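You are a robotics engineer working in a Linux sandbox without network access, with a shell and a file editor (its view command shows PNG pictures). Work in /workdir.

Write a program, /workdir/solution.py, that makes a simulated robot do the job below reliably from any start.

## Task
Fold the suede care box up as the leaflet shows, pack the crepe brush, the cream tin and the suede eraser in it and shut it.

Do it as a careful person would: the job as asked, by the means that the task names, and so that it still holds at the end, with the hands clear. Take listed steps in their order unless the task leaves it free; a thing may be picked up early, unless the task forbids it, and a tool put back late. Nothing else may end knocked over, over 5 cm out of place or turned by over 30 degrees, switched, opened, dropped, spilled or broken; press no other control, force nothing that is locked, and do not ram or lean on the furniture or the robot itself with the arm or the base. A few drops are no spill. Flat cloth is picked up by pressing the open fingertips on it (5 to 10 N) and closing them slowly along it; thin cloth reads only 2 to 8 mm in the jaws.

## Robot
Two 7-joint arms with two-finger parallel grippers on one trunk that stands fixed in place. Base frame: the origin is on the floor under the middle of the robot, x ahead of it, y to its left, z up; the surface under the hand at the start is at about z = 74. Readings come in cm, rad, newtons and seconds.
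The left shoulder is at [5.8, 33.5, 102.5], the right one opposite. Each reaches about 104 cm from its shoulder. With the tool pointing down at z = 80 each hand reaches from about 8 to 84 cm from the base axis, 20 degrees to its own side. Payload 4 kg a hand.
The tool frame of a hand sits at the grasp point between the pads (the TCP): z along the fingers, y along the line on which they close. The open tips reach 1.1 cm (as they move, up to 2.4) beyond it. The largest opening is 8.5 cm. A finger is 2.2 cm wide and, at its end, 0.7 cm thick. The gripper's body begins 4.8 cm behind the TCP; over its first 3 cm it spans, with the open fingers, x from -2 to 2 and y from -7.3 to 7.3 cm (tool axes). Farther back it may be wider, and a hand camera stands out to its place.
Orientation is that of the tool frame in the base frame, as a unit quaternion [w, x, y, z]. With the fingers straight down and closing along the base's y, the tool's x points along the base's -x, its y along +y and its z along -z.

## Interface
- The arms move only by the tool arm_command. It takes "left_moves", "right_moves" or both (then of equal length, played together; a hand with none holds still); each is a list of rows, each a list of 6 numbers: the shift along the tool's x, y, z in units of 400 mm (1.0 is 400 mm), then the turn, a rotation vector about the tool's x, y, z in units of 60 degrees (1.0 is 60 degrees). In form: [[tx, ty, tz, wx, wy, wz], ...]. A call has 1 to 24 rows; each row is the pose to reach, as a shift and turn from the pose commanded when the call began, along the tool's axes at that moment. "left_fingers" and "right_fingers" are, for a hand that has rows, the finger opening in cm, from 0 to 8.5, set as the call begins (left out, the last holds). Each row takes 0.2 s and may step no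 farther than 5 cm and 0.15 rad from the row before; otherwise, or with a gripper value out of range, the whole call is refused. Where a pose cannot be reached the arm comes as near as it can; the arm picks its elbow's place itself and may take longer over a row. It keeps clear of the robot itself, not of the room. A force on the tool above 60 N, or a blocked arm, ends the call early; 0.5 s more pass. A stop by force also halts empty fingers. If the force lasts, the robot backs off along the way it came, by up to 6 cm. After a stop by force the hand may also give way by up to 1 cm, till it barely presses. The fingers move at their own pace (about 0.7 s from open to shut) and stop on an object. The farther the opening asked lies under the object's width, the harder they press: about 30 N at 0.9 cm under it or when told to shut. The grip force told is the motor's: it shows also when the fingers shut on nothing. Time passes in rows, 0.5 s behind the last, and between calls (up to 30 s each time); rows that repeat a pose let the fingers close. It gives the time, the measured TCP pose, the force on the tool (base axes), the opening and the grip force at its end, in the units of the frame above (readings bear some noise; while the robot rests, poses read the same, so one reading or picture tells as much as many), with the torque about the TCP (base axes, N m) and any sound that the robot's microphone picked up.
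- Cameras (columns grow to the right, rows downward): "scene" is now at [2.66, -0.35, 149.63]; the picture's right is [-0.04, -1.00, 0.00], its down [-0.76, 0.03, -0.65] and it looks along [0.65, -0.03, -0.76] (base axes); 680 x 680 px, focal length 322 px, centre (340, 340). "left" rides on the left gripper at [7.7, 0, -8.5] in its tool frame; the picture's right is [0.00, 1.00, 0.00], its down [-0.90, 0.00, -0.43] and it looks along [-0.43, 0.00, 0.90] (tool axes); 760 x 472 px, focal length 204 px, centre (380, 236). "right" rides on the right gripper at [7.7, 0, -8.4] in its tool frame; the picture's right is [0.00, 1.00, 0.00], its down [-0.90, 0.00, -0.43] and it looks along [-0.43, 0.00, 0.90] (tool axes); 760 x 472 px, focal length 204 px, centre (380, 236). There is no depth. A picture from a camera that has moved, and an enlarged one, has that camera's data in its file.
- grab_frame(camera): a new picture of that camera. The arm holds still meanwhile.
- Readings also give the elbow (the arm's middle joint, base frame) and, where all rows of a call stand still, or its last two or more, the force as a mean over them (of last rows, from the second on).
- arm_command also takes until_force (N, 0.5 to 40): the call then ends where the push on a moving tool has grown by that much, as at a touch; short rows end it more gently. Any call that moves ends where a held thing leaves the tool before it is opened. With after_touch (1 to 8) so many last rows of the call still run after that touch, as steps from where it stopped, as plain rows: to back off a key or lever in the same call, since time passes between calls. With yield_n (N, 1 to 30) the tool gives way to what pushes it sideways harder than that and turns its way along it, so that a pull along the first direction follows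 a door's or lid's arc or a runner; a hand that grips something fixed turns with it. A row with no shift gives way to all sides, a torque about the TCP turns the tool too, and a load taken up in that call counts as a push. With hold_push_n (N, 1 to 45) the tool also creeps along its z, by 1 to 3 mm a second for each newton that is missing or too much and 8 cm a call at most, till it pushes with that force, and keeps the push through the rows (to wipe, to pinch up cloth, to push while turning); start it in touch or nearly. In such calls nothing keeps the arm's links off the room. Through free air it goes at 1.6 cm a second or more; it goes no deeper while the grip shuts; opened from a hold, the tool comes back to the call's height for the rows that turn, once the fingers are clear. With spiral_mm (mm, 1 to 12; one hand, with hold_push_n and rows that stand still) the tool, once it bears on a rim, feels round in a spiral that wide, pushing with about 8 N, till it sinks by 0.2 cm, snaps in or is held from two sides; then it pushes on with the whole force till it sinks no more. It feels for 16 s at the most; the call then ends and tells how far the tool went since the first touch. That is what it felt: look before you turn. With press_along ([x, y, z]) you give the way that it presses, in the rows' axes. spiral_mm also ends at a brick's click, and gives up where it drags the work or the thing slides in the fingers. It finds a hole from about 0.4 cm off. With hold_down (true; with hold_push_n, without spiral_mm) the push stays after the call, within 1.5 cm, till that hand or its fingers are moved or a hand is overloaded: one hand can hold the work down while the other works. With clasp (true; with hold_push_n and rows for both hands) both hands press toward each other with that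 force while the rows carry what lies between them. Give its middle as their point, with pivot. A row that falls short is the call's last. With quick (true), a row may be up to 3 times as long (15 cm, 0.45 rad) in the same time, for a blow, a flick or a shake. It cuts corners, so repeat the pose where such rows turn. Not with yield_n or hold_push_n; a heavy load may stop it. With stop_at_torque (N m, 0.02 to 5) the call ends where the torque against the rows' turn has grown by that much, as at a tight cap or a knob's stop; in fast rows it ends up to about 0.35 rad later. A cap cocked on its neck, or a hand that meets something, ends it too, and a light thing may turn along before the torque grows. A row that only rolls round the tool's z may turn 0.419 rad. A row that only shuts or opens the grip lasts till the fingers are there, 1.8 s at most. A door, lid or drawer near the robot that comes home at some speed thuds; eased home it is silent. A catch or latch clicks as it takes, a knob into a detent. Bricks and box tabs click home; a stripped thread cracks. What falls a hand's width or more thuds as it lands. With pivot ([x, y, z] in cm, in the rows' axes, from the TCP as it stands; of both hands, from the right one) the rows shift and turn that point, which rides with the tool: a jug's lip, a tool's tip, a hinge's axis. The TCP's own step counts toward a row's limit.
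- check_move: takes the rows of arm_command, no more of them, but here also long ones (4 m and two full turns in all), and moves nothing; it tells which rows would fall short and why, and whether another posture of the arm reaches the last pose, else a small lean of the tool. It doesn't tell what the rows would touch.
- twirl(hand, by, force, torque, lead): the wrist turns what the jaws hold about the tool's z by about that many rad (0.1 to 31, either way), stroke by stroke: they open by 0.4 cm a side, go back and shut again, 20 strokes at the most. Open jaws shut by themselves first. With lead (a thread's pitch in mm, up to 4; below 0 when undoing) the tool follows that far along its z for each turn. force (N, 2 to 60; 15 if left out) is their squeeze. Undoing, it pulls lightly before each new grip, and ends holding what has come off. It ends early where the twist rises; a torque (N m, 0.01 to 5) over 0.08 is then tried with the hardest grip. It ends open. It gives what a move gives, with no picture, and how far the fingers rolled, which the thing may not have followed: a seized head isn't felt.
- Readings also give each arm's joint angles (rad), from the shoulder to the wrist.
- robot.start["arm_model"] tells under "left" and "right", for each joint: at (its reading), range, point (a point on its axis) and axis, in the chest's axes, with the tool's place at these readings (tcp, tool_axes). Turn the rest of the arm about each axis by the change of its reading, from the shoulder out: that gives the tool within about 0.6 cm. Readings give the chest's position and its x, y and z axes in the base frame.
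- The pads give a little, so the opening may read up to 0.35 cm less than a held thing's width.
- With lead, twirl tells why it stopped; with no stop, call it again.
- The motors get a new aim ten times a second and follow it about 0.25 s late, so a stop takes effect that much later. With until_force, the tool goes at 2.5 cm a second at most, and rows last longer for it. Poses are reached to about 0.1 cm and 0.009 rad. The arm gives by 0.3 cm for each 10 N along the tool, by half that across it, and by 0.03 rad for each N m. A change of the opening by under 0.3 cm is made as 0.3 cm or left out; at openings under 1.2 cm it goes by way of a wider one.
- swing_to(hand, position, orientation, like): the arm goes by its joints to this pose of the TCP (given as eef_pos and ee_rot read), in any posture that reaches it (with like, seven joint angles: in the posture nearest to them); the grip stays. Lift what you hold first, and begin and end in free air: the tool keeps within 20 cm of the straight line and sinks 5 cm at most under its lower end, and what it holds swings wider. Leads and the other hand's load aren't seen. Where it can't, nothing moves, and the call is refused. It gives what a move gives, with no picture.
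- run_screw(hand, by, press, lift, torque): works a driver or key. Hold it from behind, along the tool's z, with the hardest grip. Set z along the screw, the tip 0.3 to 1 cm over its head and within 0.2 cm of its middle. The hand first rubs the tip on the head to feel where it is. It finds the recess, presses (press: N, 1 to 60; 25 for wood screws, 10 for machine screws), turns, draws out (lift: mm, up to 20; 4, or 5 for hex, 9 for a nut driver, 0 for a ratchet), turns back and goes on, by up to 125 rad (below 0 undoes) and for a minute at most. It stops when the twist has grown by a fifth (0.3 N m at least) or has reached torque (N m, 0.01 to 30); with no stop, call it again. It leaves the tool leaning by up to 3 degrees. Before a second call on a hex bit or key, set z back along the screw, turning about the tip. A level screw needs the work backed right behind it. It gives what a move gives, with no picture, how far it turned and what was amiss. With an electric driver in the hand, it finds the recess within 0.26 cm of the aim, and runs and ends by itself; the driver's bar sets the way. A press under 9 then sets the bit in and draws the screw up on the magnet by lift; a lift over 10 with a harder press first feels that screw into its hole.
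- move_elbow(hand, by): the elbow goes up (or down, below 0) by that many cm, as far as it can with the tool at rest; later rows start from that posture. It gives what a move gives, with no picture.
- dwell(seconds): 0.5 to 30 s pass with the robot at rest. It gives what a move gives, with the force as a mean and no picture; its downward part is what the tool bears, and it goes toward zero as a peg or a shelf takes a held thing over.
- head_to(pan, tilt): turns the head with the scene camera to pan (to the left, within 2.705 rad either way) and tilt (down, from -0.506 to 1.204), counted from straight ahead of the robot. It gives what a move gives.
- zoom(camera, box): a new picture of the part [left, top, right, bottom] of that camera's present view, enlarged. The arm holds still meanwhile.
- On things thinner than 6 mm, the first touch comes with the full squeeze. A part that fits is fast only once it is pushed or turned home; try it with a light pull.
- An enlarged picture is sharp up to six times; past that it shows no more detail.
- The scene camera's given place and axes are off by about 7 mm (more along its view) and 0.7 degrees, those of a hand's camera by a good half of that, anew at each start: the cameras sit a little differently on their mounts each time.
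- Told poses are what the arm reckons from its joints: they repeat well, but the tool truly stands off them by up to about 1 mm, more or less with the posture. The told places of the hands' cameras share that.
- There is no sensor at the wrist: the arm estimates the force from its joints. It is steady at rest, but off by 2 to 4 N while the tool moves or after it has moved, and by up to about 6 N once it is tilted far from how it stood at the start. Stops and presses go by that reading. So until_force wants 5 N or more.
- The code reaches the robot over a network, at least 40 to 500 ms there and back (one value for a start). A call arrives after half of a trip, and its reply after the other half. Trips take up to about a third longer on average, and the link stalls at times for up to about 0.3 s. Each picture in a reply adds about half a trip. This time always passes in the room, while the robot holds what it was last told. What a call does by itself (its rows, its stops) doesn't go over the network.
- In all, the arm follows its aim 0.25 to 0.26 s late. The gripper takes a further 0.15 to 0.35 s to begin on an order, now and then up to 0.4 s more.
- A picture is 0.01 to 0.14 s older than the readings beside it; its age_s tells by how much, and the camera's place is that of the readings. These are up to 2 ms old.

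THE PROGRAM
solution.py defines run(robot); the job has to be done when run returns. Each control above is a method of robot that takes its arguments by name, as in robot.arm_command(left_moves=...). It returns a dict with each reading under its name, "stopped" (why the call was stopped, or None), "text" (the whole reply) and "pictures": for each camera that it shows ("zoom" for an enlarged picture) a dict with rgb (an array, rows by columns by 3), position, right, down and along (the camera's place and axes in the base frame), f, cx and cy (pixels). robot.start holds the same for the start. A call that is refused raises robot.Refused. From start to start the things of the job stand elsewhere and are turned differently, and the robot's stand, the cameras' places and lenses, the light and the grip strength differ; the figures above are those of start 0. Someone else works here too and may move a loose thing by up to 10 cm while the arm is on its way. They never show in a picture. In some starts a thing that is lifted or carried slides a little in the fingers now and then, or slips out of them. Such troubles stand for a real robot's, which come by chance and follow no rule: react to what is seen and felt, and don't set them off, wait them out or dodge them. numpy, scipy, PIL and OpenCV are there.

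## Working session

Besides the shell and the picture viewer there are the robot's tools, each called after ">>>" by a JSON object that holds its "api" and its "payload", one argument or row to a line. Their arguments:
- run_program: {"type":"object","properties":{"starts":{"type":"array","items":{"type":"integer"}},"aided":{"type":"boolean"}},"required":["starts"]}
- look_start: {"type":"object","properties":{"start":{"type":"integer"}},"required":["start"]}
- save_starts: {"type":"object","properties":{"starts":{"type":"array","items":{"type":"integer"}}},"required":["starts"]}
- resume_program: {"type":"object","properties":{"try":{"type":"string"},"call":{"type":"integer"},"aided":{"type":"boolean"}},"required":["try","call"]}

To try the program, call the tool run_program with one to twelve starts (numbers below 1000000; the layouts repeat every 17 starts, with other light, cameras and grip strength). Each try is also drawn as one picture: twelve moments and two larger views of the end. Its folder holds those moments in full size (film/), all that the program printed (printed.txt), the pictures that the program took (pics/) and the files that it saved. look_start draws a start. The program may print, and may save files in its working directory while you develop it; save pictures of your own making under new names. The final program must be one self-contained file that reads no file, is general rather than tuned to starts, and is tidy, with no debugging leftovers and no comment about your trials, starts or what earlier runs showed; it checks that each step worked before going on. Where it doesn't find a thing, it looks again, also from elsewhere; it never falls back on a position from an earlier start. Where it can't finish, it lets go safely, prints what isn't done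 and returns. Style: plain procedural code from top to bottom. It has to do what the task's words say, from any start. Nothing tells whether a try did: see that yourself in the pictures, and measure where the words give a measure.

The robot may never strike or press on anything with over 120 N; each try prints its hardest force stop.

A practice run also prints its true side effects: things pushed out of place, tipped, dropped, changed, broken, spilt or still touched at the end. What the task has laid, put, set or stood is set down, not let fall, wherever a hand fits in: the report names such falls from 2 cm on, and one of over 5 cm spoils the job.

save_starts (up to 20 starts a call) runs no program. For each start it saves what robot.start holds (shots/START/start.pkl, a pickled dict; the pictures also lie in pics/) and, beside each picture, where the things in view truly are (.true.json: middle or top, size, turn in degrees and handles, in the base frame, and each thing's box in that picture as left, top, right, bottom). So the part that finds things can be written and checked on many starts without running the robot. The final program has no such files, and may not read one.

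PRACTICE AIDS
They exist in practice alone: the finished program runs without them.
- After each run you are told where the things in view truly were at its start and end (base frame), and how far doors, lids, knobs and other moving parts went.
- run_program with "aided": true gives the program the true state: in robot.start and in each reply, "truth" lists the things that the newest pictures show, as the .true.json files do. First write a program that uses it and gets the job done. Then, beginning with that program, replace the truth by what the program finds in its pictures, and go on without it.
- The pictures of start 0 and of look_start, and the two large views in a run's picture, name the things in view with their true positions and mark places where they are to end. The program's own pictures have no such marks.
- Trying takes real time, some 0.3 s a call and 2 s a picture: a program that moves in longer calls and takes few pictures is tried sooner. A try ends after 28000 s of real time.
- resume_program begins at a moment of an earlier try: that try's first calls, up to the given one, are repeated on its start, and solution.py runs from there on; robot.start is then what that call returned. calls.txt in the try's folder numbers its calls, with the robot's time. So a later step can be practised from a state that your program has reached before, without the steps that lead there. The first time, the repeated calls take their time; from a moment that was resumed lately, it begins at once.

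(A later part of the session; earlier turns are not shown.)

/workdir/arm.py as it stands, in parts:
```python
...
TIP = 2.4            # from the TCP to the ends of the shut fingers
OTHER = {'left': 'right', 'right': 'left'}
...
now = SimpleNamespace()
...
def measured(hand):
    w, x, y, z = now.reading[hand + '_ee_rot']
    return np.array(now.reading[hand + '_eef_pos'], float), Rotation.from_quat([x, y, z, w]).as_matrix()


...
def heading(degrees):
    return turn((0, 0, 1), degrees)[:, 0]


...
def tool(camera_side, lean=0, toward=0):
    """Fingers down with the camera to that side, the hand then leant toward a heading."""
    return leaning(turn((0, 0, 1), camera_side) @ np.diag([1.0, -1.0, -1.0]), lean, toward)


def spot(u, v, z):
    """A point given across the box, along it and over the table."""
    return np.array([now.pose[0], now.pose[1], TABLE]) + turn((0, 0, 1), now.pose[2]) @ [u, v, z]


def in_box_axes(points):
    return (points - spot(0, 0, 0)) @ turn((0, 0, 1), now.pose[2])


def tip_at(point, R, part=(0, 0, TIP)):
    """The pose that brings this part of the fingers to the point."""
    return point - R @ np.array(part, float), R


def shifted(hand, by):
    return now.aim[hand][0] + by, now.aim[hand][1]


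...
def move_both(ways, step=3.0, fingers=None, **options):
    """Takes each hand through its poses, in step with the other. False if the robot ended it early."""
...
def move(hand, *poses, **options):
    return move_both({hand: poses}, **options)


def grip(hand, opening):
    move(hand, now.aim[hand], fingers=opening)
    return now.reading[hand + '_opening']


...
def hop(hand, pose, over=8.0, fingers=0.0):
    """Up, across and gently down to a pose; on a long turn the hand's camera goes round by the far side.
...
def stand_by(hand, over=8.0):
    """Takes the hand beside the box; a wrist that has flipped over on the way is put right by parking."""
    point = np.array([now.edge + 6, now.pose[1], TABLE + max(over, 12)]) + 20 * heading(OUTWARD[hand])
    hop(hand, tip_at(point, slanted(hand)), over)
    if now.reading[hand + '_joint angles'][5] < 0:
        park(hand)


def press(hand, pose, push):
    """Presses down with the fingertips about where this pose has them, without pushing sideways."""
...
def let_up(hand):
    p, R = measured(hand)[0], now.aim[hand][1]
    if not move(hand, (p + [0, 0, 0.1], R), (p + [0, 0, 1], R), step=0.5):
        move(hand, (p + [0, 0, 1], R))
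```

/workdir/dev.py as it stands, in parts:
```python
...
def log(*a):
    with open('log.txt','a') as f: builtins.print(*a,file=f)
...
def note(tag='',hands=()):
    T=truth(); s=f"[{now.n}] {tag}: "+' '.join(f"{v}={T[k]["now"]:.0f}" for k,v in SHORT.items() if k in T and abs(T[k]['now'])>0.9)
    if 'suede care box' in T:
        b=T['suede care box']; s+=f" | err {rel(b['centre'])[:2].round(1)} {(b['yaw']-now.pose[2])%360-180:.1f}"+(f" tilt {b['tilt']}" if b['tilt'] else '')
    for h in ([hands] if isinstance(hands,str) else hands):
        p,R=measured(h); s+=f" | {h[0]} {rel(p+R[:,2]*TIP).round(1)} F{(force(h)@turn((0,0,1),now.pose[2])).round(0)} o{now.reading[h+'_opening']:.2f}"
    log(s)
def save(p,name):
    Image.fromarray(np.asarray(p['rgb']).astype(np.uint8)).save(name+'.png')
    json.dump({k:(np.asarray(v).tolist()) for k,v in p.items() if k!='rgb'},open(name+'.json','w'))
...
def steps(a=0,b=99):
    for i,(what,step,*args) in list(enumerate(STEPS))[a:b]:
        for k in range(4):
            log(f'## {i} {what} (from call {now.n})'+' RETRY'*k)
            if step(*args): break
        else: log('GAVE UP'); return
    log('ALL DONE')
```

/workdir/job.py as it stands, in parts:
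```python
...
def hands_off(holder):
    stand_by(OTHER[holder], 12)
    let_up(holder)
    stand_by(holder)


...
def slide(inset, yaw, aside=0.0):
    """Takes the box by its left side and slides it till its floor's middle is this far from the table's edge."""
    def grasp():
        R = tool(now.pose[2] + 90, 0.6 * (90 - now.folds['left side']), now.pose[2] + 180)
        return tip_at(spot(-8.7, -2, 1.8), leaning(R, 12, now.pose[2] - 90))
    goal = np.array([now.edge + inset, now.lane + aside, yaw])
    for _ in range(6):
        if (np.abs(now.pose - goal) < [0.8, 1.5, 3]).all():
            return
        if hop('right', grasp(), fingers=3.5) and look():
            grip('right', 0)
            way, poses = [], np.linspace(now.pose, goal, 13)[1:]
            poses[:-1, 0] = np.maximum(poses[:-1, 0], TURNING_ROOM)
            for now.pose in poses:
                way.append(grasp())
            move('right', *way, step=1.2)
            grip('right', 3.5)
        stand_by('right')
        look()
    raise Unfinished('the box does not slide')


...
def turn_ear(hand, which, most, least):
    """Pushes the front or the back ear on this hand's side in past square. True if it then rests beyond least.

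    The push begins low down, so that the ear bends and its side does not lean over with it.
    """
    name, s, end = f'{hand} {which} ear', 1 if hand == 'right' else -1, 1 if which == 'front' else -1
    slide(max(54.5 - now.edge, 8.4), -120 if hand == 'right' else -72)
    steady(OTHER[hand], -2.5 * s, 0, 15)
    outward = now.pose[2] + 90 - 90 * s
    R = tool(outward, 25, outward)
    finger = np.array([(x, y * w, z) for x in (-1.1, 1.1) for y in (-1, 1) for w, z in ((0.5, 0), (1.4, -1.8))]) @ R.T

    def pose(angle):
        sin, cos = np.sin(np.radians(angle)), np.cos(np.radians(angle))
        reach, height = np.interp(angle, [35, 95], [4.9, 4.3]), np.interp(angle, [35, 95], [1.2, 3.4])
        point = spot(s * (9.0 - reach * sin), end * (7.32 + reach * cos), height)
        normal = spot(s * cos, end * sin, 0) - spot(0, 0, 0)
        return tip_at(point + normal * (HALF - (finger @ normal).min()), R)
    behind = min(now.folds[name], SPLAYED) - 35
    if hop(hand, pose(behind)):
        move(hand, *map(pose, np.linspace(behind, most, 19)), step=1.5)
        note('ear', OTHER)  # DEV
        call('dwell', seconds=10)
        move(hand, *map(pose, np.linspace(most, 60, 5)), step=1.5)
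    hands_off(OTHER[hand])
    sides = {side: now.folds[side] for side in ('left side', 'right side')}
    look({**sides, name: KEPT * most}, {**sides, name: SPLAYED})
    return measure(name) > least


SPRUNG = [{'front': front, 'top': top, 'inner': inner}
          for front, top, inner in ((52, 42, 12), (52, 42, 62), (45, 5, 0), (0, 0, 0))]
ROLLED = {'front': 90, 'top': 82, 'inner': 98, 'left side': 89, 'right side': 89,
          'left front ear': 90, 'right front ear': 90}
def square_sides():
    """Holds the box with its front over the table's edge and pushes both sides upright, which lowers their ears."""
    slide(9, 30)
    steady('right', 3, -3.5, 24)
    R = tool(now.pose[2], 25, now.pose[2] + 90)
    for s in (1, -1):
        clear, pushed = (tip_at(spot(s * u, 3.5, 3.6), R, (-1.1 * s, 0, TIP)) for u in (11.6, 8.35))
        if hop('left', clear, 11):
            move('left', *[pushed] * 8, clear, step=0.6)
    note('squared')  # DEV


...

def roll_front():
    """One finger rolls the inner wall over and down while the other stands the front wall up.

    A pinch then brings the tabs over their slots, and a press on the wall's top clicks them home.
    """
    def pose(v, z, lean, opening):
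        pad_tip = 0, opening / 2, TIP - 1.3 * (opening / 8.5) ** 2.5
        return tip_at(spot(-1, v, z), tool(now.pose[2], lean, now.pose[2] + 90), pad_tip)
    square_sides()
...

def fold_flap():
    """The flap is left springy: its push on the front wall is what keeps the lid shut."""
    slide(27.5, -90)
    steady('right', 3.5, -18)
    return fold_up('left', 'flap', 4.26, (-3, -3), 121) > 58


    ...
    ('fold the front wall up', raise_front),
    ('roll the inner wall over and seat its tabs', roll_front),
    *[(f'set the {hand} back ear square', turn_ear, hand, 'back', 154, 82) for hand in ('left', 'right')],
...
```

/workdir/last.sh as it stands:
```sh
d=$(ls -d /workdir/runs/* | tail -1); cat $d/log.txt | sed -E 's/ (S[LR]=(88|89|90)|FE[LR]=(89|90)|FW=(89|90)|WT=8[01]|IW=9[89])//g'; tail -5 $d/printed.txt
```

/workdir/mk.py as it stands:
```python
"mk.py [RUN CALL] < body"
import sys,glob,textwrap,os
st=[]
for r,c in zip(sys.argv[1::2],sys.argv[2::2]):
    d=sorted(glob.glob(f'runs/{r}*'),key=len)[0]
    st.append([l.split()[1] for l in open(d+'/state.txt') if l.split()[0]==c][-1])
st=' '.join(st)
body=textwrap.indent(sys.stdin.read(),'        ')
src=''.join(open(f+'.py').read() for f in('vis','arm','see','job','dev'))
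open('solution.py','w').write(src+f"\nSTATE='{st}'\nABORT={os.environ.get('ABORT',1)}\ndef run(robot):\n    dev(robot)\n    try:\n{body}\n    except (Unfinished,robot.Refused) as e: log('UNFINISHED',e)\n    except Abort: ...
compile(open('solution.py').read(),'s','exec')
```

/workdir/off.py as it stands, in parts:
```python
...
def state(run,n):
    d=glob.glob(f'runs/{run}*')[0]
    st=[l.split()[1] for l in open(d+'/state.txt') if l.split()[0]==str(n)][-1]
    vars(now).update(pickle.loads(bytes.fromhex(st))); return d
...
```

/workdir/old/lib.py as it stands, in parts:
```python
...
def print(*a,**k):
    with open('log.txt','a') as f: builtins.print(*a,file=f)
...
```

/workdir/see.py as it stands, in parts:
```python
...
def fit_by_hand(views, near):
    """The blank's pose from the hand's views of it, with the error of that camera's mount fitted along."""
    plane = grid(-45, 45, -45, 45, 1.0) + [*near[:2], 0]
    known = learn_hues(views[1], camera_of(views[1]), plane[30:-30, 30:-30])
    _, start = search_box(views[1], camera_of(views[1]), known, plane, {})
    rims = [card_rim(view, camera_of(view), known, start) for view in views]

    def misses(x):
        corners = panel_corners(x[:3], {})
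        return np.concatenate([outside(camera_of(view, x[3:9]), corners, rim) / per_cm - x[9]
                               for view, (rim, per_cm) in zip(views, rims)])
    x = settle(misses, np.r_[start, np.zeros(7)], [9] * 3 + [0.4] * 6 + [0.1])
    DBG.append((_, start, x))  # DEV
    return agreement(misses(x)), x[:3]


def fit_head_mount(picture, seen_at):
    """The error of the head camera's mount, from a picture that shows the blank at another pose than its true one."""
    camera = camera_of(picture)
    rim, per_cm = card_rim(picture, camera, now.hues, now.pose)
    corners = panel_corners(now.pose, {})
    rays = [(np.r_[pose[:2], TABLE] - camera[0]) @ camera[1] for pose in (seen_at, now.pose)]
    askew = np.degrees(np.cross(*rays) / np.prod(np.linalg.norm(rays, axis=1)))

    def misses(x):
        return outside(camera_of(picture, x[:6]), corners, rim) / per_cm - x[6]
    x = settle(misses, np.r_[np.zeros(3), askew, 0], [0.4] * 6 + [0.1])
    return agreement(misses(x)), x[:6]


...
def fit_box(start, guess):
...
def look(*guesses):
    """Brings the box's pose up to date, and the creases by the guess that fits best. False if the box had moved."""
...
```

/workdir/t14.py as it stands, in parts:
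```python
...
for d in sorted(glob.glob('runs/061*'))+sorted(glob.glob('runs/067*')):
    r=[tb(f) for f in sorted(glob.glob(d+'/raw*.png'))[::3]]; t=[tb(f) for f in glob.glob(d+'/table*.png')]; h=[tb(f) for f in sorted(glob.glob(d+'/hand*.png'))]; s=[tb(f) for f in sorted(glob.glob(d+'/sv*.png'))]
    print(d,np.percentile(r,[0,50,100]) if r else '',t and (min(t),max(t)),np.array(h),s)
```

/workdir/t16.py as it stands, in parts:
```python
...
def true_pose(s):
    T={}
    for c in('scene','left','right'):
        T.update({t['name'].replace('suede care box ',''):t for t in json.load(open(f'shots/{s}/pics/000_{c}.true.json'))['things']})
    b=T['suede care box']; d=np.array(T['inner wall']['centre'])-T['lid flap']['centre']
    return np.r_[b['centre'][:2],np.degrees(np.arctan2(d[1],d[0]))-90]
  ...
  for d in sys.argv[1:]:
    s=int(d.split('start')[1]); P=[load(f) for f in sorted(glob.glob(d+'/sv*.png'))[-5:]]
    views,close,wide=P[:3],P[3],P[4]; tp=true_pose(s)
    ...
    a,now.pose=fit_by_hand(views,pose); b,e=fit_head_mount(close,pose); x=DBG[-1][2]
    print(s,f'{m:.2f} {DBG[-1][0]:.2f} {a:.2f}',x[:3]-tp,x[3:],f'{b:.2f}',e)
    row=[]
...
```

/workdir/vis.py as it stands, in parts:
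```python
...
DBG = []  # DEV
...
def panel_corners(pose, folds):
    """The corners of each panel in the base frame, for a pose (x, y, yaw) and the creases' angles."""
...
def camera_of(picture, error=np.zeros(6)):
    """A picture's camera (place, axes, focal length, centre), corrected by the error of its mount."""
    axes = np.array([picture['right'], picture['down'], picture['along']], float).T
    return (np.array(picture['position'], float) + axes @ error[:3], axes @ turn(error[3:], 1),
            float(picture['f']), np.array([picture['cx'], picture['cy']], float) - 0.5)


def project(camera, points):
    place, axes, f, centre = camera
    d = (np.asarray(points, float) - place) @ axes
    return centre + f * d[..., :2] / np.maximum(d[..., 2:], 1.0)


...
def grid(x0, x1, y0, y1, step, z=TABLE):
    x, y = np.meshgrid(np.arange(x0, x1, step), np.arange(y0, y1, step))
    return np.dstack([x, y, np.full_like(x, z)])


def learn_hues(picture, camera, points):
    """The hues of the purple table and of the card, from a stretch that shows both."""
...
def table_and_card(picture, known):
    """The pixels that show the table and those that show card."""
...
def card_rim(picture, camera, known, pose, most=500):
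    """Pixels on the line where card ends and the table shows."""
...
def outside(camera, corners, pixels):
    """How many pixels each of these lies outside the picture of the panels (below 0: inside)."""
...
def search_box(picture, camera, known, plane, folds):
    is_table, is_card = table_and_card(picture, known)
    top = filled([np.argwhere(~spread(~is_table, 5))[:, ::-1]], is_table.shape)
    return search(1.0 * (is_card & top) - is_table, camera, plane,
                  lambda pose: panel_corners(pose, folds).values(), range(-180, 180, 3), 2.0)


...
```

View /workdir/v/a.png

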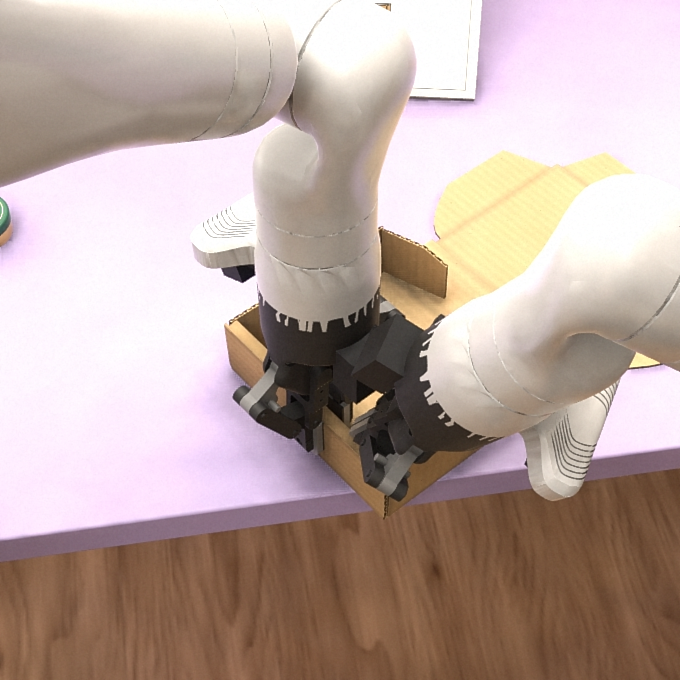

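```bash
cd /workdir && sed -i "s/d=np.array(T\['inner wall'\]\['centre'\])-T\['lid flap'\]\['centre'\]/d=np.array(T.get('wall top',b)['centre'])-T.get('lid flap',T.get('lid'))['centre']/" t16.py && python3 t16.py runs/073_start2045 runs/073_start2015 runs/073_start20{09,21,47,78,79,81,82,97} runs/073_start6?
```

```text
2045 1.72 1.66 0.92 [-0.13 -0.    0.96] [-0.24 -0.79  0.2  -0.33  0.86 -0.62  0.02] 1.00 [-0.02  0.4   0.6   0.16 -1.19 -0.69]
2015 1.76 1.79 0.92 [-0.09  0.03  1.16] [-0.09 -0.53  0.82  0.03  0.33 -1.2   0.03] 0.99 [ 1.2   0.91  1.12  1.65 -1.29 -0.45]
2009 1.81 1.73 0.97 [-0.   -0.02  0.64] [-0.1  -0.62 -0.01 -0.33 -0.14 -0.51  0.07] 1.00 [ 0.18  0.67 -0.3  -0.3  -0.13 -0.29]
2021 1.78 1.71 0.98 [-0.09 -0.14  0.71] [-0.13 -0.02  0.21  0.48  0.38 -0.92  0.05] 1.00 [ 0.43  0.96  0.71 -0.46 -0.43 -0.66]
2047 1.68 1.56 0.84 [-0.29 -0.    1.77] [-0.35 -0.49 -0.11 -0.53  0.01 -1.66  0.03] 0.98 [ 1.64  0.84  0.53  0.42 -0.62 -0.97]
2078 1.49 1.42 0.88 [ 0.02  0.01 -0.42] [-0.02  0.41 -0.2   0.32 -0.15  0.54  0.05] 0.99 [-0.33  0.1   1.37  0.91  1.01 -0.53]
2079 1.72 1.63 0.93 [-0.07  0.02  0.59] [-0.31  0.1   0.93 -0.23  0.38 -1.04  0.05] 1.00 [ 0.12  0.58  1.31  0.72  0.04 -0.47]
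2081 1.73 1.59 0.85 [-0.13 -0.03  0.72] [ 0.16  0.49  0.38  0.24  0.14 -0.57  0.07] 0.99 [ 0.17  1.01  1.21  0.45 -0.29 -0.96]
2082 1.78 1.75 0.98 [-0.14 -0.01  0.61] [ 0.13 -0.28  0.78  0.06  0.51 -0.22  0.01] 1.00 [-0.1   0.9  -0.04  0.51 -0.32 -0.44]
2097 1.69 1.48 0.83 [ 0.07 -0.1   0.01] [-0.07 -0.42 -0.43 -0.24 -0.34 -0.29  0.06] 0.93 [-0.75  1.03  0.26 -0.39 -0.23  0.49]
65 1.74 1.62 0.93 [-0.07 -0.13  0.66] [ 0.15  0.05 -0.12  0.19  0.43 -0.74  0.05] 1.00 [ 0.69  0.23  0.61  0.23 -0.26 -0.5 ]Traceback (most recent call last):
  File "/workdir/t16.py", line 15, in <module>
    views,close,wide=P[:3],P[3],P[4]; tp=true_pose(s)
                                         ~~~~~~~~~^^^
  File "/workdir/t16.py", line 9, in true_pose
    b=T['suede care box']; d=np.array(T.get('wall top',b)['centre'])-T.get('lid flap',T.get('lid'))['centre']
                                                                     ~~~~~~~~~~~~~~~~~~~~~~~~~~~~~~^^^^^^^^^^
TypeError: 'NoneType' object is not subscriptable
```

```bash
cd /workdir && cat > t17.py <<'E'
import sys,glob,json,re
from multiprocessing import Pool
base=''.join(open(f+'.py').read() for f in('vis','arm','see','job','dev'))
def one(a):
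    d,hp,sp=a
    G={}; exec(base.replace('[9] * 3 + [0.4] * 6 + [0.1]',hp).replace('askew, 0], [0.4] * 6 + [0.1]','askew, 0], '+sp),G); G['log']=lambda *a:0
    globals().update({k:v for k,v in G.items() if not k.startswith('__')}); cv2.setNumThreads(1)
    def load(f):
        p=json.load(open(f[:-4]+'.json')); p['rgb']=np.array(Image.open(f).convert('RGB')); return p
    S={int(l.split()[0]):l.split()[1] for l in open(d+'/state.txt')}; st=lambda n:pickle.loads(bytes.fromhex(S[n]))
    def err(pose,T):
        T={t['name'].replace('suede care box ',''):t for t in T}; b=T['suede care box']; far=T.get('lid flap',T.get('lid'))
        yaw=b['yaw']-180
        if far: v=np.array(b['centre'])-far['centre']; yaw=np.degrees(np.arctan2(v[1],v[0]))-90
        return [*(pose[:2]-b['centre'][:2]),(pose[2]-yaw+180)%360-180]
    F=sorted(glob.glob(d+'/sv*.png'))[-5:]; P=[load(f) for f in F]; views,close,wide=P[:3],P[3],P[4]
    now.hues=learn_hues(wide,camera_of(wide),grid(50,82,-55,15,0.5))
    m,pose=search_box(wide,camera_of(wide),now.hues,grid(15,115,-75,45,1.0),{})
    a,now.pose=fit_by_hand(views,pose); b,e=fit_head_mount(close,pose); e0=err(now.pose,st(int(F[0][-9:-6]))['reading']['truth']); E=[]
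    for f in sorted(glob.glob(d+'/raw*.png'))[2:23:4]:
        s=st(int(f[-7:-4])); vars(now).update(s); p=load(f); now.view=p,camera_of(p,e)
        try: E.append(err(fit_box(now.pose,{})[1],s['reading']['truth']))
        except KeyError: pass
    return e0,E,(a,b)
D=sorted(glob.glob('runs/073*'))
import numpy as np
np.set_printoptions(suppress=True,precision=2)
with Pool(2) as pool:
  for hp,sp in eval(sys.argv[1]):
    R=pool.map(one,[(d,hp,sp) for d in D]); A=np.array([r[0] for r in R]); B=np.vstack([r[1] for r in R])
    print(hp,'|',sp,'| survey rms',np.sqrt((A**2).mean(0)),'later mean',B.mean(0),'rms',np.sqrt((B**2).mean(0)),'max',abs(B).max(0),np.min([r[2] for r in R],0))
E
time python3 t17.py "[('[9]*3+[.4]*6+[.1]','[.4]*6+[.1]'),('[9]*3+[.4]*5+[.005,.1]','[.4]*6+[.1]'),('[9]*3+[.05]*5+[.005,.1]','[.4]*6+[.1]'),('[9]*3+[.4]*5+[.005,.1]','[.15]*6+[.1]')]"
```

```text
[9]*3+[.4]*6+[.1] | [.4]*6+[.1] | survey rms [0.12 0.07 0.87] later mean [-0.04 -0.13  0.64] rms [0.11 0.17 0.85] max [0.27 0.39 2.18] [0.83 0.93]
[9]*3+[.4]*5+[.005,.1] | [.4]*6+[.1] | survey rms [0.07 0.06 0.27] later mean [-0.01 -0.01  0.03] rms [0.08 0.09 0.31] max [0.23 0.22 0.71] [0.83 0.94]
[9]*3+[.05]*5+[.005,.1] | [.4]*6+[.1] | survey rms [0.07 0.06 0.27] later mean [-0.01 -0.01  0.02] rms [0.08 0.08 0.31] max [0.24 0.19 0.75] [0.82 0.94]
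[9]*3+[.4]*5+[.005,.1] | [.15]*6+[.1] | survey rms [0.07 0.06 0.27] later mean [-0.   -0.01  0.05] rms [0.08 0.1  0.29] max [0.25 0.23 0.72] [0.83 0.94]
real	1m35.243s
user	3m4.574s
sys	0m2.251s
```

```bash
cd /workdir && python3 - <<'E'
s=open('see.py').read()
s=s.replace('''    """The blank's pose from the hand's views of it, with the error of that camera's mount fitted along."""
''','''    """The blank's pose from the hand's views of it, with the error of that camera's mount fitted along.

    The camera's roll is taken as given: from above it can't be told from a turn of the blank.
    """
''').replace("[9] * 3 + [0.4] * 6 + [0.1]","[9] * 3 + [0.4] * 5 + [0.005, 0.1]")
open('see.py','w').write(s)
E
cat > t18.py <<'E'
from t16 import *
import pickle
def st(d,n): return pickle.loads(bytes.fromhex([l.split()[1] for l in open(d+'/state.txt') if int(l.split()[0])==n][-1]))
T=[]
for d,f,n in (('runs/073_start2078','sv013_4',13),('runs/073_start2047','raw180',180),('runs/073_start2047','raw096',96)):
    vars(now).update(st(d,n)); p=load(f'{d}/{f}.png'); t,c=table_and_card(p,now.hues); im=p['rgb'].copy()//2; im[t]=(60,60,160); im[c]=(160,120,40)
    rim,pc=card_rim(p,camera_of(p,now.scene_error),now.hues,now.pose); print(now.hues)
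    for x,y in rim.astype(int): cv2.circle(im,(x,y),1,(255,0,0),-1)
    T.append(cv2.resize(im,(560,560),interpolation=cv2.INTER_AREA))
Image.fromarray(np.hstack(T)).save('v/a.png')
E
python3 t18.py
```

```text
(array([0.09, 0.26], dtype=float32), array([ 0.15, -0.25], dtype=float32))
(array([0.14, 0.16], dtype=float32), array([ 0.19, -0.34], dtype=float32))
(array([0.14, 0.16], dtype=float32), array([ 0.19, -0.34], dtype=float32))
```

View /workdir/v/a.png

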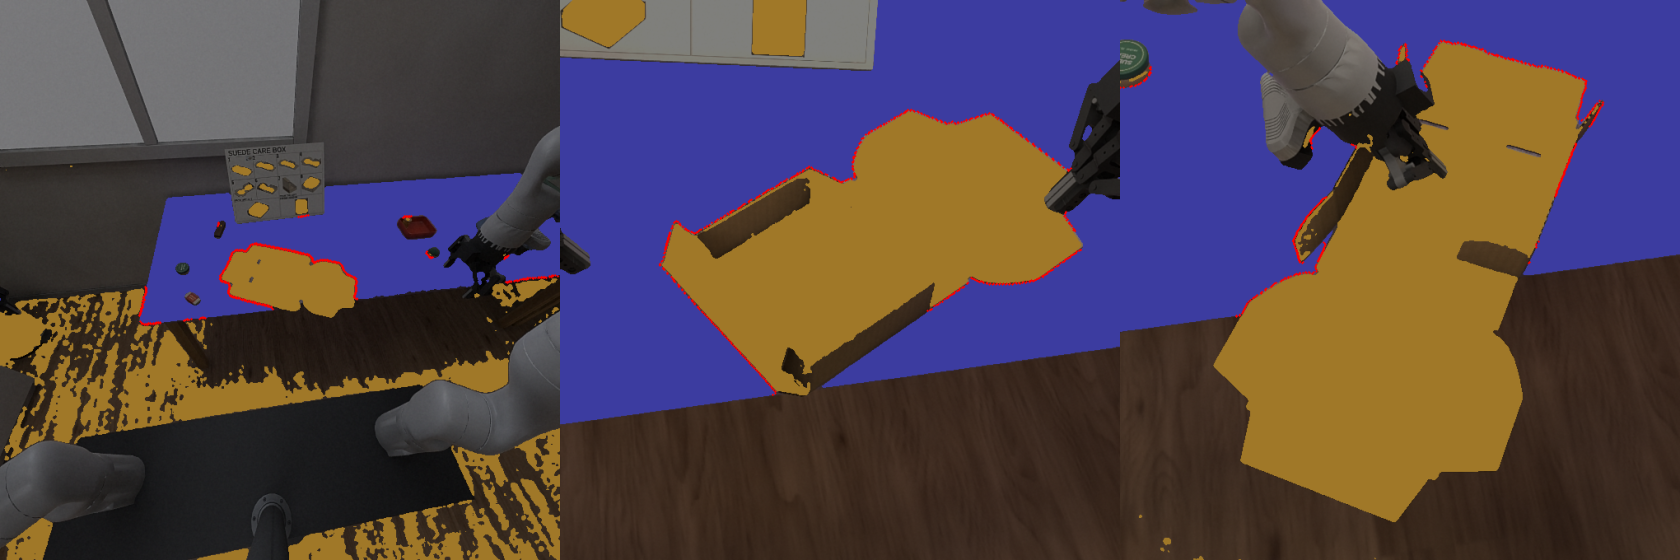

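```bash
cd /workdir && python3 - <<'E'
s=open('see.py').read()
s=s.replace('''    plane = grid(-45, 45, -45, 45, 1.0) + [*near[:2], 0]
    known = learn_hues(views[1], camera_of(views[1]), plane[30:-30, 30:-30])
    _, start = search_box(views[1], camera_of(views[1]), known, plane, {})
''','''    known = learn_hues(views[1], camera_of(views[1]), grid(-10, 26, -40, 30, 0.5) + [*near[:2], 0])
    _, start = search_box(views[1], camera_of(views[1]), known, grid(-45, 45, -45, 45, 1.0) + [*near[:2], 0], {})
''')
open('see.py','w').write(s)
E
cat > t18.py <<'E'
from t16 import *
import pickle
def st(d,n): return pickle.loads(bytes.fromhex([l.split()[1] for l in open(d+'/state.txt') if int(l.split()[0])==n][-1]))
for d in sorted(glob.glob('runs/073*')):
    P=[load(f) for f in sorted(glob.glob(d+'/sv013*.png'))]; a,_=fit_by_hand(P[:3],st(d,12)['pose']); print(d[-4:],f'{DBG[-1][0]:.2f} {a:.2f}',end=' ')
    L=open(d+'/log.txt').read(); n=int(L[L.index('## 8 '):].split('from call ')[1].split(')')[0])
    vars(now).update(st(d,n-1)); p=load(f'{d}/raw{n}.png'); now.view=p,camera_of(p,now.scene_error)
    for g in SPRUNG[:3]:
        s,pose,f=fit_box(now.pose,g); print(f'| {s:.2f}',(pose-now.pose).round(1),*[round(v) for v in f.values()],end=' ')
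    print()
E
python3 t18.py | sed -E 's/ +/ /g'
```

```text
2009 1.74 0.98 | 0.87 [ 0.1 -0.1 0.1] 51 49 14 | 0.85 [ 0.1 -0. 0. ] 51 28 48 | 0.81 [ 0.1 -0. 0. ] 49 4 0 
2015 1.79 0.92 | 0.84 [-0. -0.1 0.1] 51 48 15 | 0.84 [-0. -0.1 0.1] 51 24 43 | 0.79 [-0. -0. -0.] 61 2 -3 
2021 1.70 0.96 | 0.84 [-0. -0.1 0.2] 51 46 12 | 0.79 [ 0. -0.1 0.1] 51 35 54 | 0.76 [ 0. -0.1 0.1] 51 7 0 
2045 1.66 0.92 | 0.86 [ 0. -0.1 0.4] 49 44 13 | 0.81 [ 0. -0.1 0.4] 49 32 54 | 0.91 [-0.3 -0.3 1.4] 49 3 -1 
2047 1.56 0.84 | 0.85 [-0. -0.1 0.2] 50 45 14 | 0.85 [-0. -0.1 0.1] 50 25 39 | 0.87 [-0.4 -0.4 1.4] 50 4 1 
2078 1.43 0.83 | 0.91 [-0.3 -0.4 1.2] 48 40 15 | 0.81 [ 0.1 -0.2 0.1] 48 26 41 | 0.87 [-0.4 -0.4 1.5] 49 2 -1 
2079 1.62 0.93 | 0.82 [ 0.1 -0.2 0.2] 49 46 14 | 0.82 [ 0.1 -0.2 0.1] 49 24 41 | 0.77 [ 0.1 -0.2 0.2] 48 11 0 
2081 1.59 0.84 | 0.96 [-0.3 -0.3 1.2] 50 36 15 | 0.90 [-0.3 -0.3 1.2] 50 31 54 | 0.93 [-0.3 -0.3 1.3] 51 14 9 
2082 1.74 0.98 | 0.85 [-0. -0.2 0.5] 51 45 13 | 0.80 [ 0. -0.1 0.4] 51 36 57 | 0.90 [-0.4 -0.4 1.5] 53 7 4 
2097 1.48 0.84 | 0.83 [ 0. -0.1 0.1] 50 47 14 | 0.83 [ 0. -0.1 0.1] 50 24 43 | 0.78 [ 0. -0.1 0.1] 49 10 -1 
rt65 1.62 0.93 | 0.82 [-0.1 -0.1 0.4] 49 45 15 | 0.92 [-0.4 -0.3 1.4] 50 40 61 | 0.91 [-0.4 -0.3 1.5] 49 8 2 
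rt67 1.76 0.90 | 0.85 [ 0. -0.1 0.5] 51 44 14 | 0.81 [ 0. -0. 0.4] 51 35 58 | 0.78 [ 0. -0. 0.4] 52 13 2 
```

```bash
cd /workdir && cat > t18.py <<'E'
from t16 import *
import pickle
def st(d,n): return pickle.loads(bytes.fromhex([l.split()[1] for l in open(d+'/state.txt') if int(l.split()[0])==n][-1]))
for d in sorted(glob.glob('runs/073*')):
    L=open(d+'/log.txt').read(); n=int(L[L.index('## 8 '):].split('from call ')[1].split(')')[0])
    vars(now).update(st(d,n-1)); p=load(f'{d}/raw{n}.png'); now.view=p,camera_of(p,now.scene_error)
    print(d[-4:],[round(v) for v in now.folds.values()],end=' '); now.folds.update({'left side':88,'right side':88})
    for g in SPRUNG[:3]:
        s,pose,f=fit_box(now.pose,g); print(f'| {s:.2f}',(pose-now.pose).round(1),*[round(v) for v in f.values()],end=' ')
    print()
s,pose,f=fit_box(now.pose,SPRUNG[0]); im=p['rgb'].copy(); cam=now.view[1]
rim,pc=card_rim(p,cam,now.hues,pose); o=outside(cam,panel_corners(pose,{**now.folds,**f}),rim)/pc
for pts in panel_corners(pose,{**now.folds,**f}).values(): cv2.polylines(im,[cv2.convexHull((project(cam,pts)*8).astype(np.int32))],True,(0,255,255),1,cv2.LINE_AA,3)
for (px,py),k in zip(rim.astype(int),o): cv2.circle(im,(px,py),2,(255,0,0) if k>.2 else (0,0,255) if k<-.2 else (0,200,0),-1)
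Image.fromarray(im[100:560]).save('v/a.png')
E
python3 t18.py | sed -E 's/ +/ /g'
```

```text
2009 [84, 82, 78, 81, 86, 78] | 0.99 [ 0. -0.1 0.2] 51 48 14 | 0.99 [ 0. -0.1 0.2] 51 24 43 | 0.93 [ 0.1 -0.1 0.1] 49 3 0 
2015 [82, 85, 76, 81, 87, 79] | 1.00 [-0.1 -0.1 0.1] 51 48 15 | 1.00 [-0. -0.1 0.1] 51 25 42 | 0.95 [-0. -0.1 0.1] 60 2 -3 
2021 [82, 84, 76, 80, 88, 79] | 1.00 [-0. -0.1 0.2] 51 45 12 | 0.95 [-0. -0.1 0.2] 51 43 64 | 0.92 [-0. -0.1 0.2] 51 6 0 
2045 [85, 80, 76, 80, 86, 80] | 1.00 [ 0.1 -0.1 0.3] 49 46 13 | 1.00 [ 0.1 -0.1 0.2] 49 23 41 | 0.94 [ 0.1 -0.1 0.3] 49 6 -1 
2047 [80, 87, 76, 80, 83, 84] | 1.00 [ 0. -0.1 0. ] 50 46 14 | 1.00 [ 0. -0.1 0. ] 50 25 40 | 0.91 [ 0. -0.1 0.1] 51 -6 -4 
2078 [82, 89, 77, 81, 87, 75] | 0.99 [ 0. -0.2 0.3] 48 45 15 | 0.98 [ 0. -0.2 0.3] 48 25 43 | 0.92 [-0. -0.2 0.4] 48 9 -2 
2079 [81, 86, 75, 81, 86, 77] | 1.00 [ 0.1 -0.2 0.1] 49 46 14 | 1.00 [ 0.1 -0.2 0.1] 49 24 41 | 0.94 [ 0.1 -0.2 0.2] 48 4 -2 
2081 [79, 87, 76, 82, 86, 77] | 1.00 [ 0.1 -0.1 0.3] 49 45 14 | 0.94 [ 0.1 -0.1 0.3] 49 35 59 | 0.94 [ 0.1 -0.1 0.3] 51 -9 -6 
2082 [83, 83, 76, 81, 87, 79] | 1.00 [ 0. -0.1 0.4] 51 46 13 | 1.00 [ 0. -0.1 0.4] 51 23 41 | 0.94 [ 0. -0.1 0.4] 51 6 -1 
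2097 [81, 86, 78, 82, 87, 78] | 0.99 [-0. -0.1 0.2] 50 45 16 | 0.99 [-0. -0.1 0.3] 50 24 43 | 0.93 [-0. -0.1 0.3] 49 10 -1 
rt65 [80, 89, 75, 81, 87, 77] | 0.99 [ 0. -0.1 0.2] 49 47 14 | 0.95 [ 0. -0.1 0.2] 49 43 65 | 0.95 [ 0. -0.1 0.2] 50 2 -1 
rt67 [81, 85, 74, 81, 87, 78] | 1.00 [ 0. -0. 0.4] 51 45 14 | 1.00 [ 0. -0. 0.4] 51 23 41 | 0.92 [ 0. -0. 0.4] 50 10 0 
```

View /workdir/v/a.png

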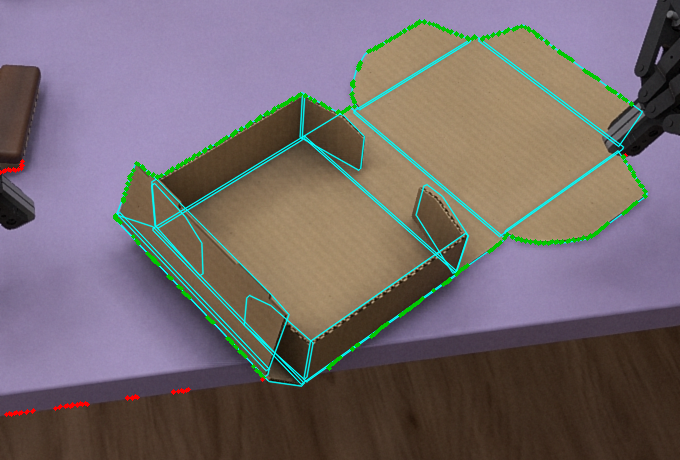

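```bash
cd /workdir && python3 - <<'E'
s=open('job.py').read()
s=s.replace("""            move('left', *[pushed] * 8, clear, step=0.6)
""","""            move('left', *[pushed] * 8, clear, step=0.6)
    now.folds.update({'left side': 88, 'right side': 88})
""")
old=s[s.index('def roll_front():'):s.index('def fold_flap():')]
new='''def pinch_front():
    """Pinches the doubled wall, which brings its tabs over their slots. Gives its v, or None if it won't go flat."""
    flat = []
    for _ in range(6):
        thickness = grip('left', 0)
        note('pinched', 'left')  # DEV
        if thickness < 1.2:
            flat.append(in_box_axes(measured('left')[0])[1])
        grip('left', thickness + 1.2)
        if len(flat) == 2:
            break
    return flat[-1] if flat else None


def pinch_under_load(wall):
    """For tabs that don't drop in by themselves: the right hand presses on the wall's top during the pinch."""
    move('left', shifted('left', 3 * heading(now.pose[2])), step=1)
    let_up('right')
    press('right', tip_at(spot(-5.5, wall - 0.3, 5.4), tool(-120, 30, -140), (1.1, 0, TIP)), 15)
    note('loaded', OTHER)  # DEV
    wall = pinch_front()
    let_up('right')
    stand_by('right', 12)
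    return wall


def roll_front(firmly):
    """One finger rolls the inner wall over and down while the other stands the front wall up.

    After a pinch, a press on the wall's top clicks the tabs home.
    """
    def pose(v, z, lean, opening):
        pad_tip = 0, opening / 2, TIP - 1.3 * (opening / 8.5) ** 2.5
        return tip_at(spot(-1, v, z), tool(now.pose[2], lean, now.pose[2] + 90), pad_tip)
    square_sides()
    holding = now.aim['right']
    if not hop('left', pose(20, 3.5, 30, 4.4), 12, fingers=4.4):
        return False
    for v, z, lean, opening in (
            (14, 5.5, 40, 4.4), (7, 7.6, 45, 6.5), (5.5, 7.5, 45, 5.8), (4.4, 7, 45, 5),
            (3.9, 6, 30, 4.4), (3.6, 4.8, 18, 4.4), (3.9, 3.5, 12, 4), (4.2, 1.8, 0, 3.6),
            (4.9, 1.1, 0, 3), (5.6, 1, 0, 2.4), (6.4, 1.3, 0, 1.8), (6.9, 1.6, 0, 1.4)):
        if not move('left', pose(v, z, lean, opening), fingers=opening, step=0.5):
            move_both({'left': [pose(v, z, lean, opening)], 'right': [holding]}, step=0.3)
        note('roll', 'left')  # DEV
    wall = pinch_front()
    if wall and firmly:
        wall = pinch_under_load(wall)
    note('open')  # DEV
    if wall:
        press('left', tip_at(spot(0, wall - 0.4, 5.4), tool(now.pose[2])), 38 if firmly else 22)
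        note('seat', 'left')  # DEV
        let_up('left')
    hands_off('right')
    look(ROLLED, *SPRUNG)
    return now.clicks and now.folds['front'] > 80


'''
s=s.replace(old,new)
s=s.replace("seat its tabs', roll_front),","seat its tabs', lambda: roll_front(False) or roll_front(True)),")
open('job.py','w').write(s)
E
grep -n '## [789] ' runs/073_start2047/log.txt runs/073_start2081/log.txt | cut -c1-120
ABORT=0 python3 mk.py 073_start2047 185 073_start2047 224 073_start2081 224 <<'E'
if now.n == 185:
    global look, slide, steady
    keep = slide, steady; slide = steady = lambda *a: 0
    log(roll_front(False))
else:
    log(roll_front(True))
E
```

```text
runs/073_start2047/log.txt:45:## 7 fold the front wall up (from call 145)
runs/073_start2047/log.txt:52:## 8 roll the inner wall over and seat its tabs (from call 180)
runs/073_start2047/log.txt:75:## 8 roll the inner wall over and seat its tabs (from call 224) RETRY
runs/073_start2047/log.txt:98:## 8 roll the inner wall over and seat its tabs (from call 281) RETRY RETRY
runs/073_start2047/log.txt:121:## 8 roll the inner wall over and seat its tabs (from call 337) RETRY RETRY RETRY
runs/073_start2081/log.txt:45:## 7 fold the front wall up (from call 148)
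runs/073_start2081/log.txt:52:## 8 roll the inner wall over and seat its tabs (from call 182)
runs/073_start2081/log.txt:73:## 9 set the left back ear square (from call 224)
```

>>> {"api": "resume_program", "payload": {
  "try": "073_start2047",
  "call": 185,
  "aided": true
}}

```text
start 2047: the program ran to its end; ended at 613 s after 37 calls; force stops 0; side effects: none; picture: runs/076_start2047/film.png
truly, at the start (base frame, cm): suede care box middle [64.2, -6.2, 74.1], turned 165.0 degrees; crepe brush middle [90.8, 24.3, 75.3], turned 52.0 degrees; suede care box inside top [64.1, -6.4, 74.3], turned 165.0 degrees; cream tin middle [77.8, 16.7, 75.1], turned 68.0 degrees; suede eraser middle [67.9, 20.6, 74.9], turned 151.0 degrees; suede care box right back ear middle [50.7, -13.1, 74.1], turned to 0.0 degrees (shut 90.0, open 0.0); suede care box right lid wing middle [49.0, -23.1, 74.1], turned to 0.0 degrees (shut 90.0, open 0.0); suede care box right side middle [53.3, -3.3, 74.1], turned to -0.0 degrees (shut 90.0, open 0.0); suede care box right front ear middle [56.0, 6.6, 74.1], turned to -0.0 degrees (shut 90.0, open 0.0); suede care box back wall middle [61.5, -16.1, 74.1], turned to -0.0 degrees (shut 90.0, open 0.0); suede care box lid middle [58.9, -25.5, 74.1], turned to -0.0 degrees (shut 90.0, open 0.0); suede care box inner wall middle [68.4, 9.2, 74.1], turned to -0.0 degrees (shut 90.0, open 0.0); suede care box lid flap middle [56.5, -34.4, 74.1], turned to 0.0 degrees (shut 90.0, open 0.0); suede care box wall top middle [67.6, 6.4, 74.1], turned to -0.0 degrees (shut 90.0, open 0.0); suede care box front wall middle [66.8, 3.6, 74.1], turned to -0.0 degrees (shut 90.0, open 0.0); suede care box left lid wing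 middle [68.6, -28.4, 74.1], turned to 0.0 degrees (shut 90.0, open 0.0)
truly, at the end (base frame, cm): suede care box middle [56.9, -14.1, 74.2], turned -149.0 degrees; crepe brush middle [90.8, 24.3, 75.3], turned 52.0 degrees; suede care box inside top [57.0, -14.3, 74.3], turned -149.0 degrees; cream tin middle [77.8, 16.7, 75.1], turned 68.0 degrees; suede eraser middle [67.9, 20.6, 74.9], turned 151.0 degrees; suede care box right lid wing middle [58.4, -36.7, 74.2], turned to 0.2 degrees (shut 90.0, open 0.0); suede care box right back ear middle [55.9, -23.9, 76.7], turned to 78.2 degrees (shut 90.0, open 0.0); suede care box wall top middle [53.1, -7.8, 79.2], turned to 94.2 degrees (shut 90.0, open 0.0); suede care box front wall middle [53.0, -7.5, 76.7], turned to 89.5 degrees (shut 90.0, open 0.0); suede care box inner wall middle [53.3, -8.1, 76.7], turned to 85.0 degrees (shut 90.0, open 0.0); suede care box lid middle [67.0, -31.3, 74.2], turned to -0.0 degrees (shut 90.0, open 0.0); suede care box back wall middle [62.1, -22.9, 74.2], turned to 0.0 degrees (shut 90.0, open 0.0); suede care box right side middle [49.4, -18.5, 76.7], turned to 90.3 degrees (shut 90.0, open 0.0); suede care box right front ear middle [48.2, -10.7, 76.7], turned to 89.6 degrees (shut 90.0, open 0.0); suede care box left side middle [64.3, -9.7, 76.7], turned to 90.3 degrees (shut 90.0, open 0.0); suede care box lid flap middle [71.7, -39.2, 74.1], turned to 0.0 degrees (shut 90.0, open 0.0)
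truly, parts that move: suede care box right back ear turns from 90 (shut) to 0 (open) degrees: 0 at the start, -27.9 to 133.6 on the way, 78.2 at the end; suede care box right lid wing turns from 90 (shut) to 0 (open) degrees: 0 at the start, 0 to 0.2 on the way, 0.2 at the end; suede care box right side turns from 90 (shut) to 0 (open) degrees: -0 at the start, -0 to 146.8 on the way, 90.3 at the end; suede care box right front ear turns from 90 (shut) to 0 (open) degrees: -0 at the start, -28 to 145.4 on the way, 89.6 at the end; suede care box back wall turns from 90 (shut) to 0 (open) degrees: -0 at the start, -1.3 to 0.1 on the way, 0 at the end; suede care box lid turns from 90 (shut) to 0 (open) degrees: -0 at the start, -1.2 to -0 on the way, -0 at the end; suede care box inner wall turns from 90 (shut) to 0 (open) degrees: -0 at the start, -0 to 108.9 on the way, 85 at the end; suede care box lid flap turns from 90 (shut) to 0 (open) degrees: 0 at the start, 0 to 0 on the way, 0 at the end
```

>>> {"api": "resume_program", "payload": {
  "try": "073_start2047",
  "call": 224,
  "aided": true
}}

```text
start 2047: the program ran to its end; ended at 733 s after 60 calls; force stops 0; side effects: none; picture: runs/077_start2047/film.png
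truly, at the start (base frame, cm): suede care box middle [64.2, -6.2, 74.1], turned 165.0 degrees; crepe brush middle [90.8, 24.3, 75.3], turned 52.0 degrees; suede care box inside top [64.1, -6.4, 74.3], turned 165.0 degrees; cream tin middle [77.8, 16.7, 75.1], turned 68.0 degrees; suede eraser middle [67.9, 20.6, 74.9], turned 151.0 degrees; suede care box right back ear middle [50.7, -13.1, 74.1], turned to 0.0 degrees (shut 90.0, open 0.0); suede care box right lid wing middle [49.0, -23.1, 74.1], turned to 0.0 degrees (shut 90.0, open 0.0); suede care box right side middle [53.3, -3.3, 74.1], turned to -0.0 degrees (shut 90.0, open 0.0); suede care box right front ear middle [56.0, 6.6, 74.1], turned to -0.0 degrees (shut 90.0, open 0.0); suede care box back wall middle [61.5, -16.1, 74.1], turned to -0.0 degrees (shut 90.0, open 0.0); suede care box lid middle [58.9, -25.5, 74.1], turned to -0.0 degrees (shut 90.0, open 0.0); suede care box inner wall middle [68.4, 9.2, 74.1], turned to -0.0 degrees (shut 90.0, open 0.0); suede care box lid flap middle [56.5, -34.4, 74.1], turned to 0.0 degrees (shut 90.0, open 0.0); suede care box wall top middle [67.6, 6.4, 74.1], turned to -0.0 degrees (shut 90.0, open 0.0); suede care box front wall middle [66.8, 3.6, 74.1], turned to -0.0 degrees (shut 90.0, open 0.0); suede care box left lid wing middle [68.6, -28.4, 74.1], turned to 0.0 degrees (shut 90.0, open 0.0)
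truly, at the end (base frame, cm): suede care box middle [57.0, -13.6, 74.2], turned -147.0 degrees; crepe brush middle [90.8, 24.3, 75.3], turned 52.0 degrees; suede care box inside top [57.1, -13.7, 74.3], turned -147.0 degrees; cream tin middle [77.8, 16.7, 75.1], turned 68.0 degrees; suede eraser middle [67.9, 20.6, 74.9], turned 151.0 degrees; suede care box right lid wing middle [59.4, -36.1, 74.2], turned to 0.2 degrees (shut 90.0, open 0.0); suede care box right back ear middle [56.3, -23.4, 76.7], turned to 78.1 degrees (shut 90.0, open 0.0); suede care box left front ear middle [57.8, -4.3, 76.7], turned to 89.6 degrees (shut 90.0, open 0.0); suede care box wall top middle [53.0, -7.4, 79.2], turned to 94.0 degrees (shut 90.0, open 0.0); suede care box front wall middle [52.8, -7.1, 76.7], turned to 89.5 degrees (shut 90.0, open 0.0); suede care box inner wall middle [53.2, -7.7, 76.7], turned to 85.2 degrees (shut 90.0, open 0.0); suede care box lid middle [67.8, -30.4, 74.1], turned to 0.0 degrees (shut 90.0, open 0.0); suede care box right side middle [49.7, -18.3, 76.7], turned to 89.8 degrees (shut 90.0, open 0.0); suede care box back wall middle [62.5, -22.2, 74.2], turned to -0.0 degrees (shut 90.0, open 0.0); suede care box left side middle [64.3, -8.9, 76.7], turned to 89.8 degrees (shut 90.0, open 0.0); suede care box lid flap middle [72.8, -38.1, 74.2], turned to 0.0 degrees (shut 90.0, open 0.0)
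truly, parts that move: suede care box right back ear turns from 90 (shut) to 0 (open) degrees: 0 at the start, 0 to 78.2 on the way, 78.1 at the end; suede care box right lid wing turns from 90 (shut) to 0 (open) degrees: 0 at the start, 0 to 0.2 on the way, 0.2 at the end; suede care box right side turns from 90 (shut) to 0 (open) degrees: -0 at the start, -0 to 90.2 on the way, 89.8 at the end; suede care box right front ear turns from 90 (shut) to 0 (open) degrees: -0 at the start, -0 to 93 on the way, 89.6 at the end; suede care box back wall turns from 90 (shut) to 0 (open) degrees: -0 at the start, -0 to 0.4 on the way, -0 at the end; suede care box lid turns from 90 (shut) to 0 (open) degrees: -0 at the start, -0 to -0 on the way, 0 at the end; suede care box inner wall turns from 90 (shut) to 0 (open) degrees: -0 at the start, -0 to 108.8 on the way, 85.2 at the end; suede care box lid flap turns from 90 (shut) to 0 (open) degrees: 0 at the start, 0 to 0 on the way, 0 at the end
```

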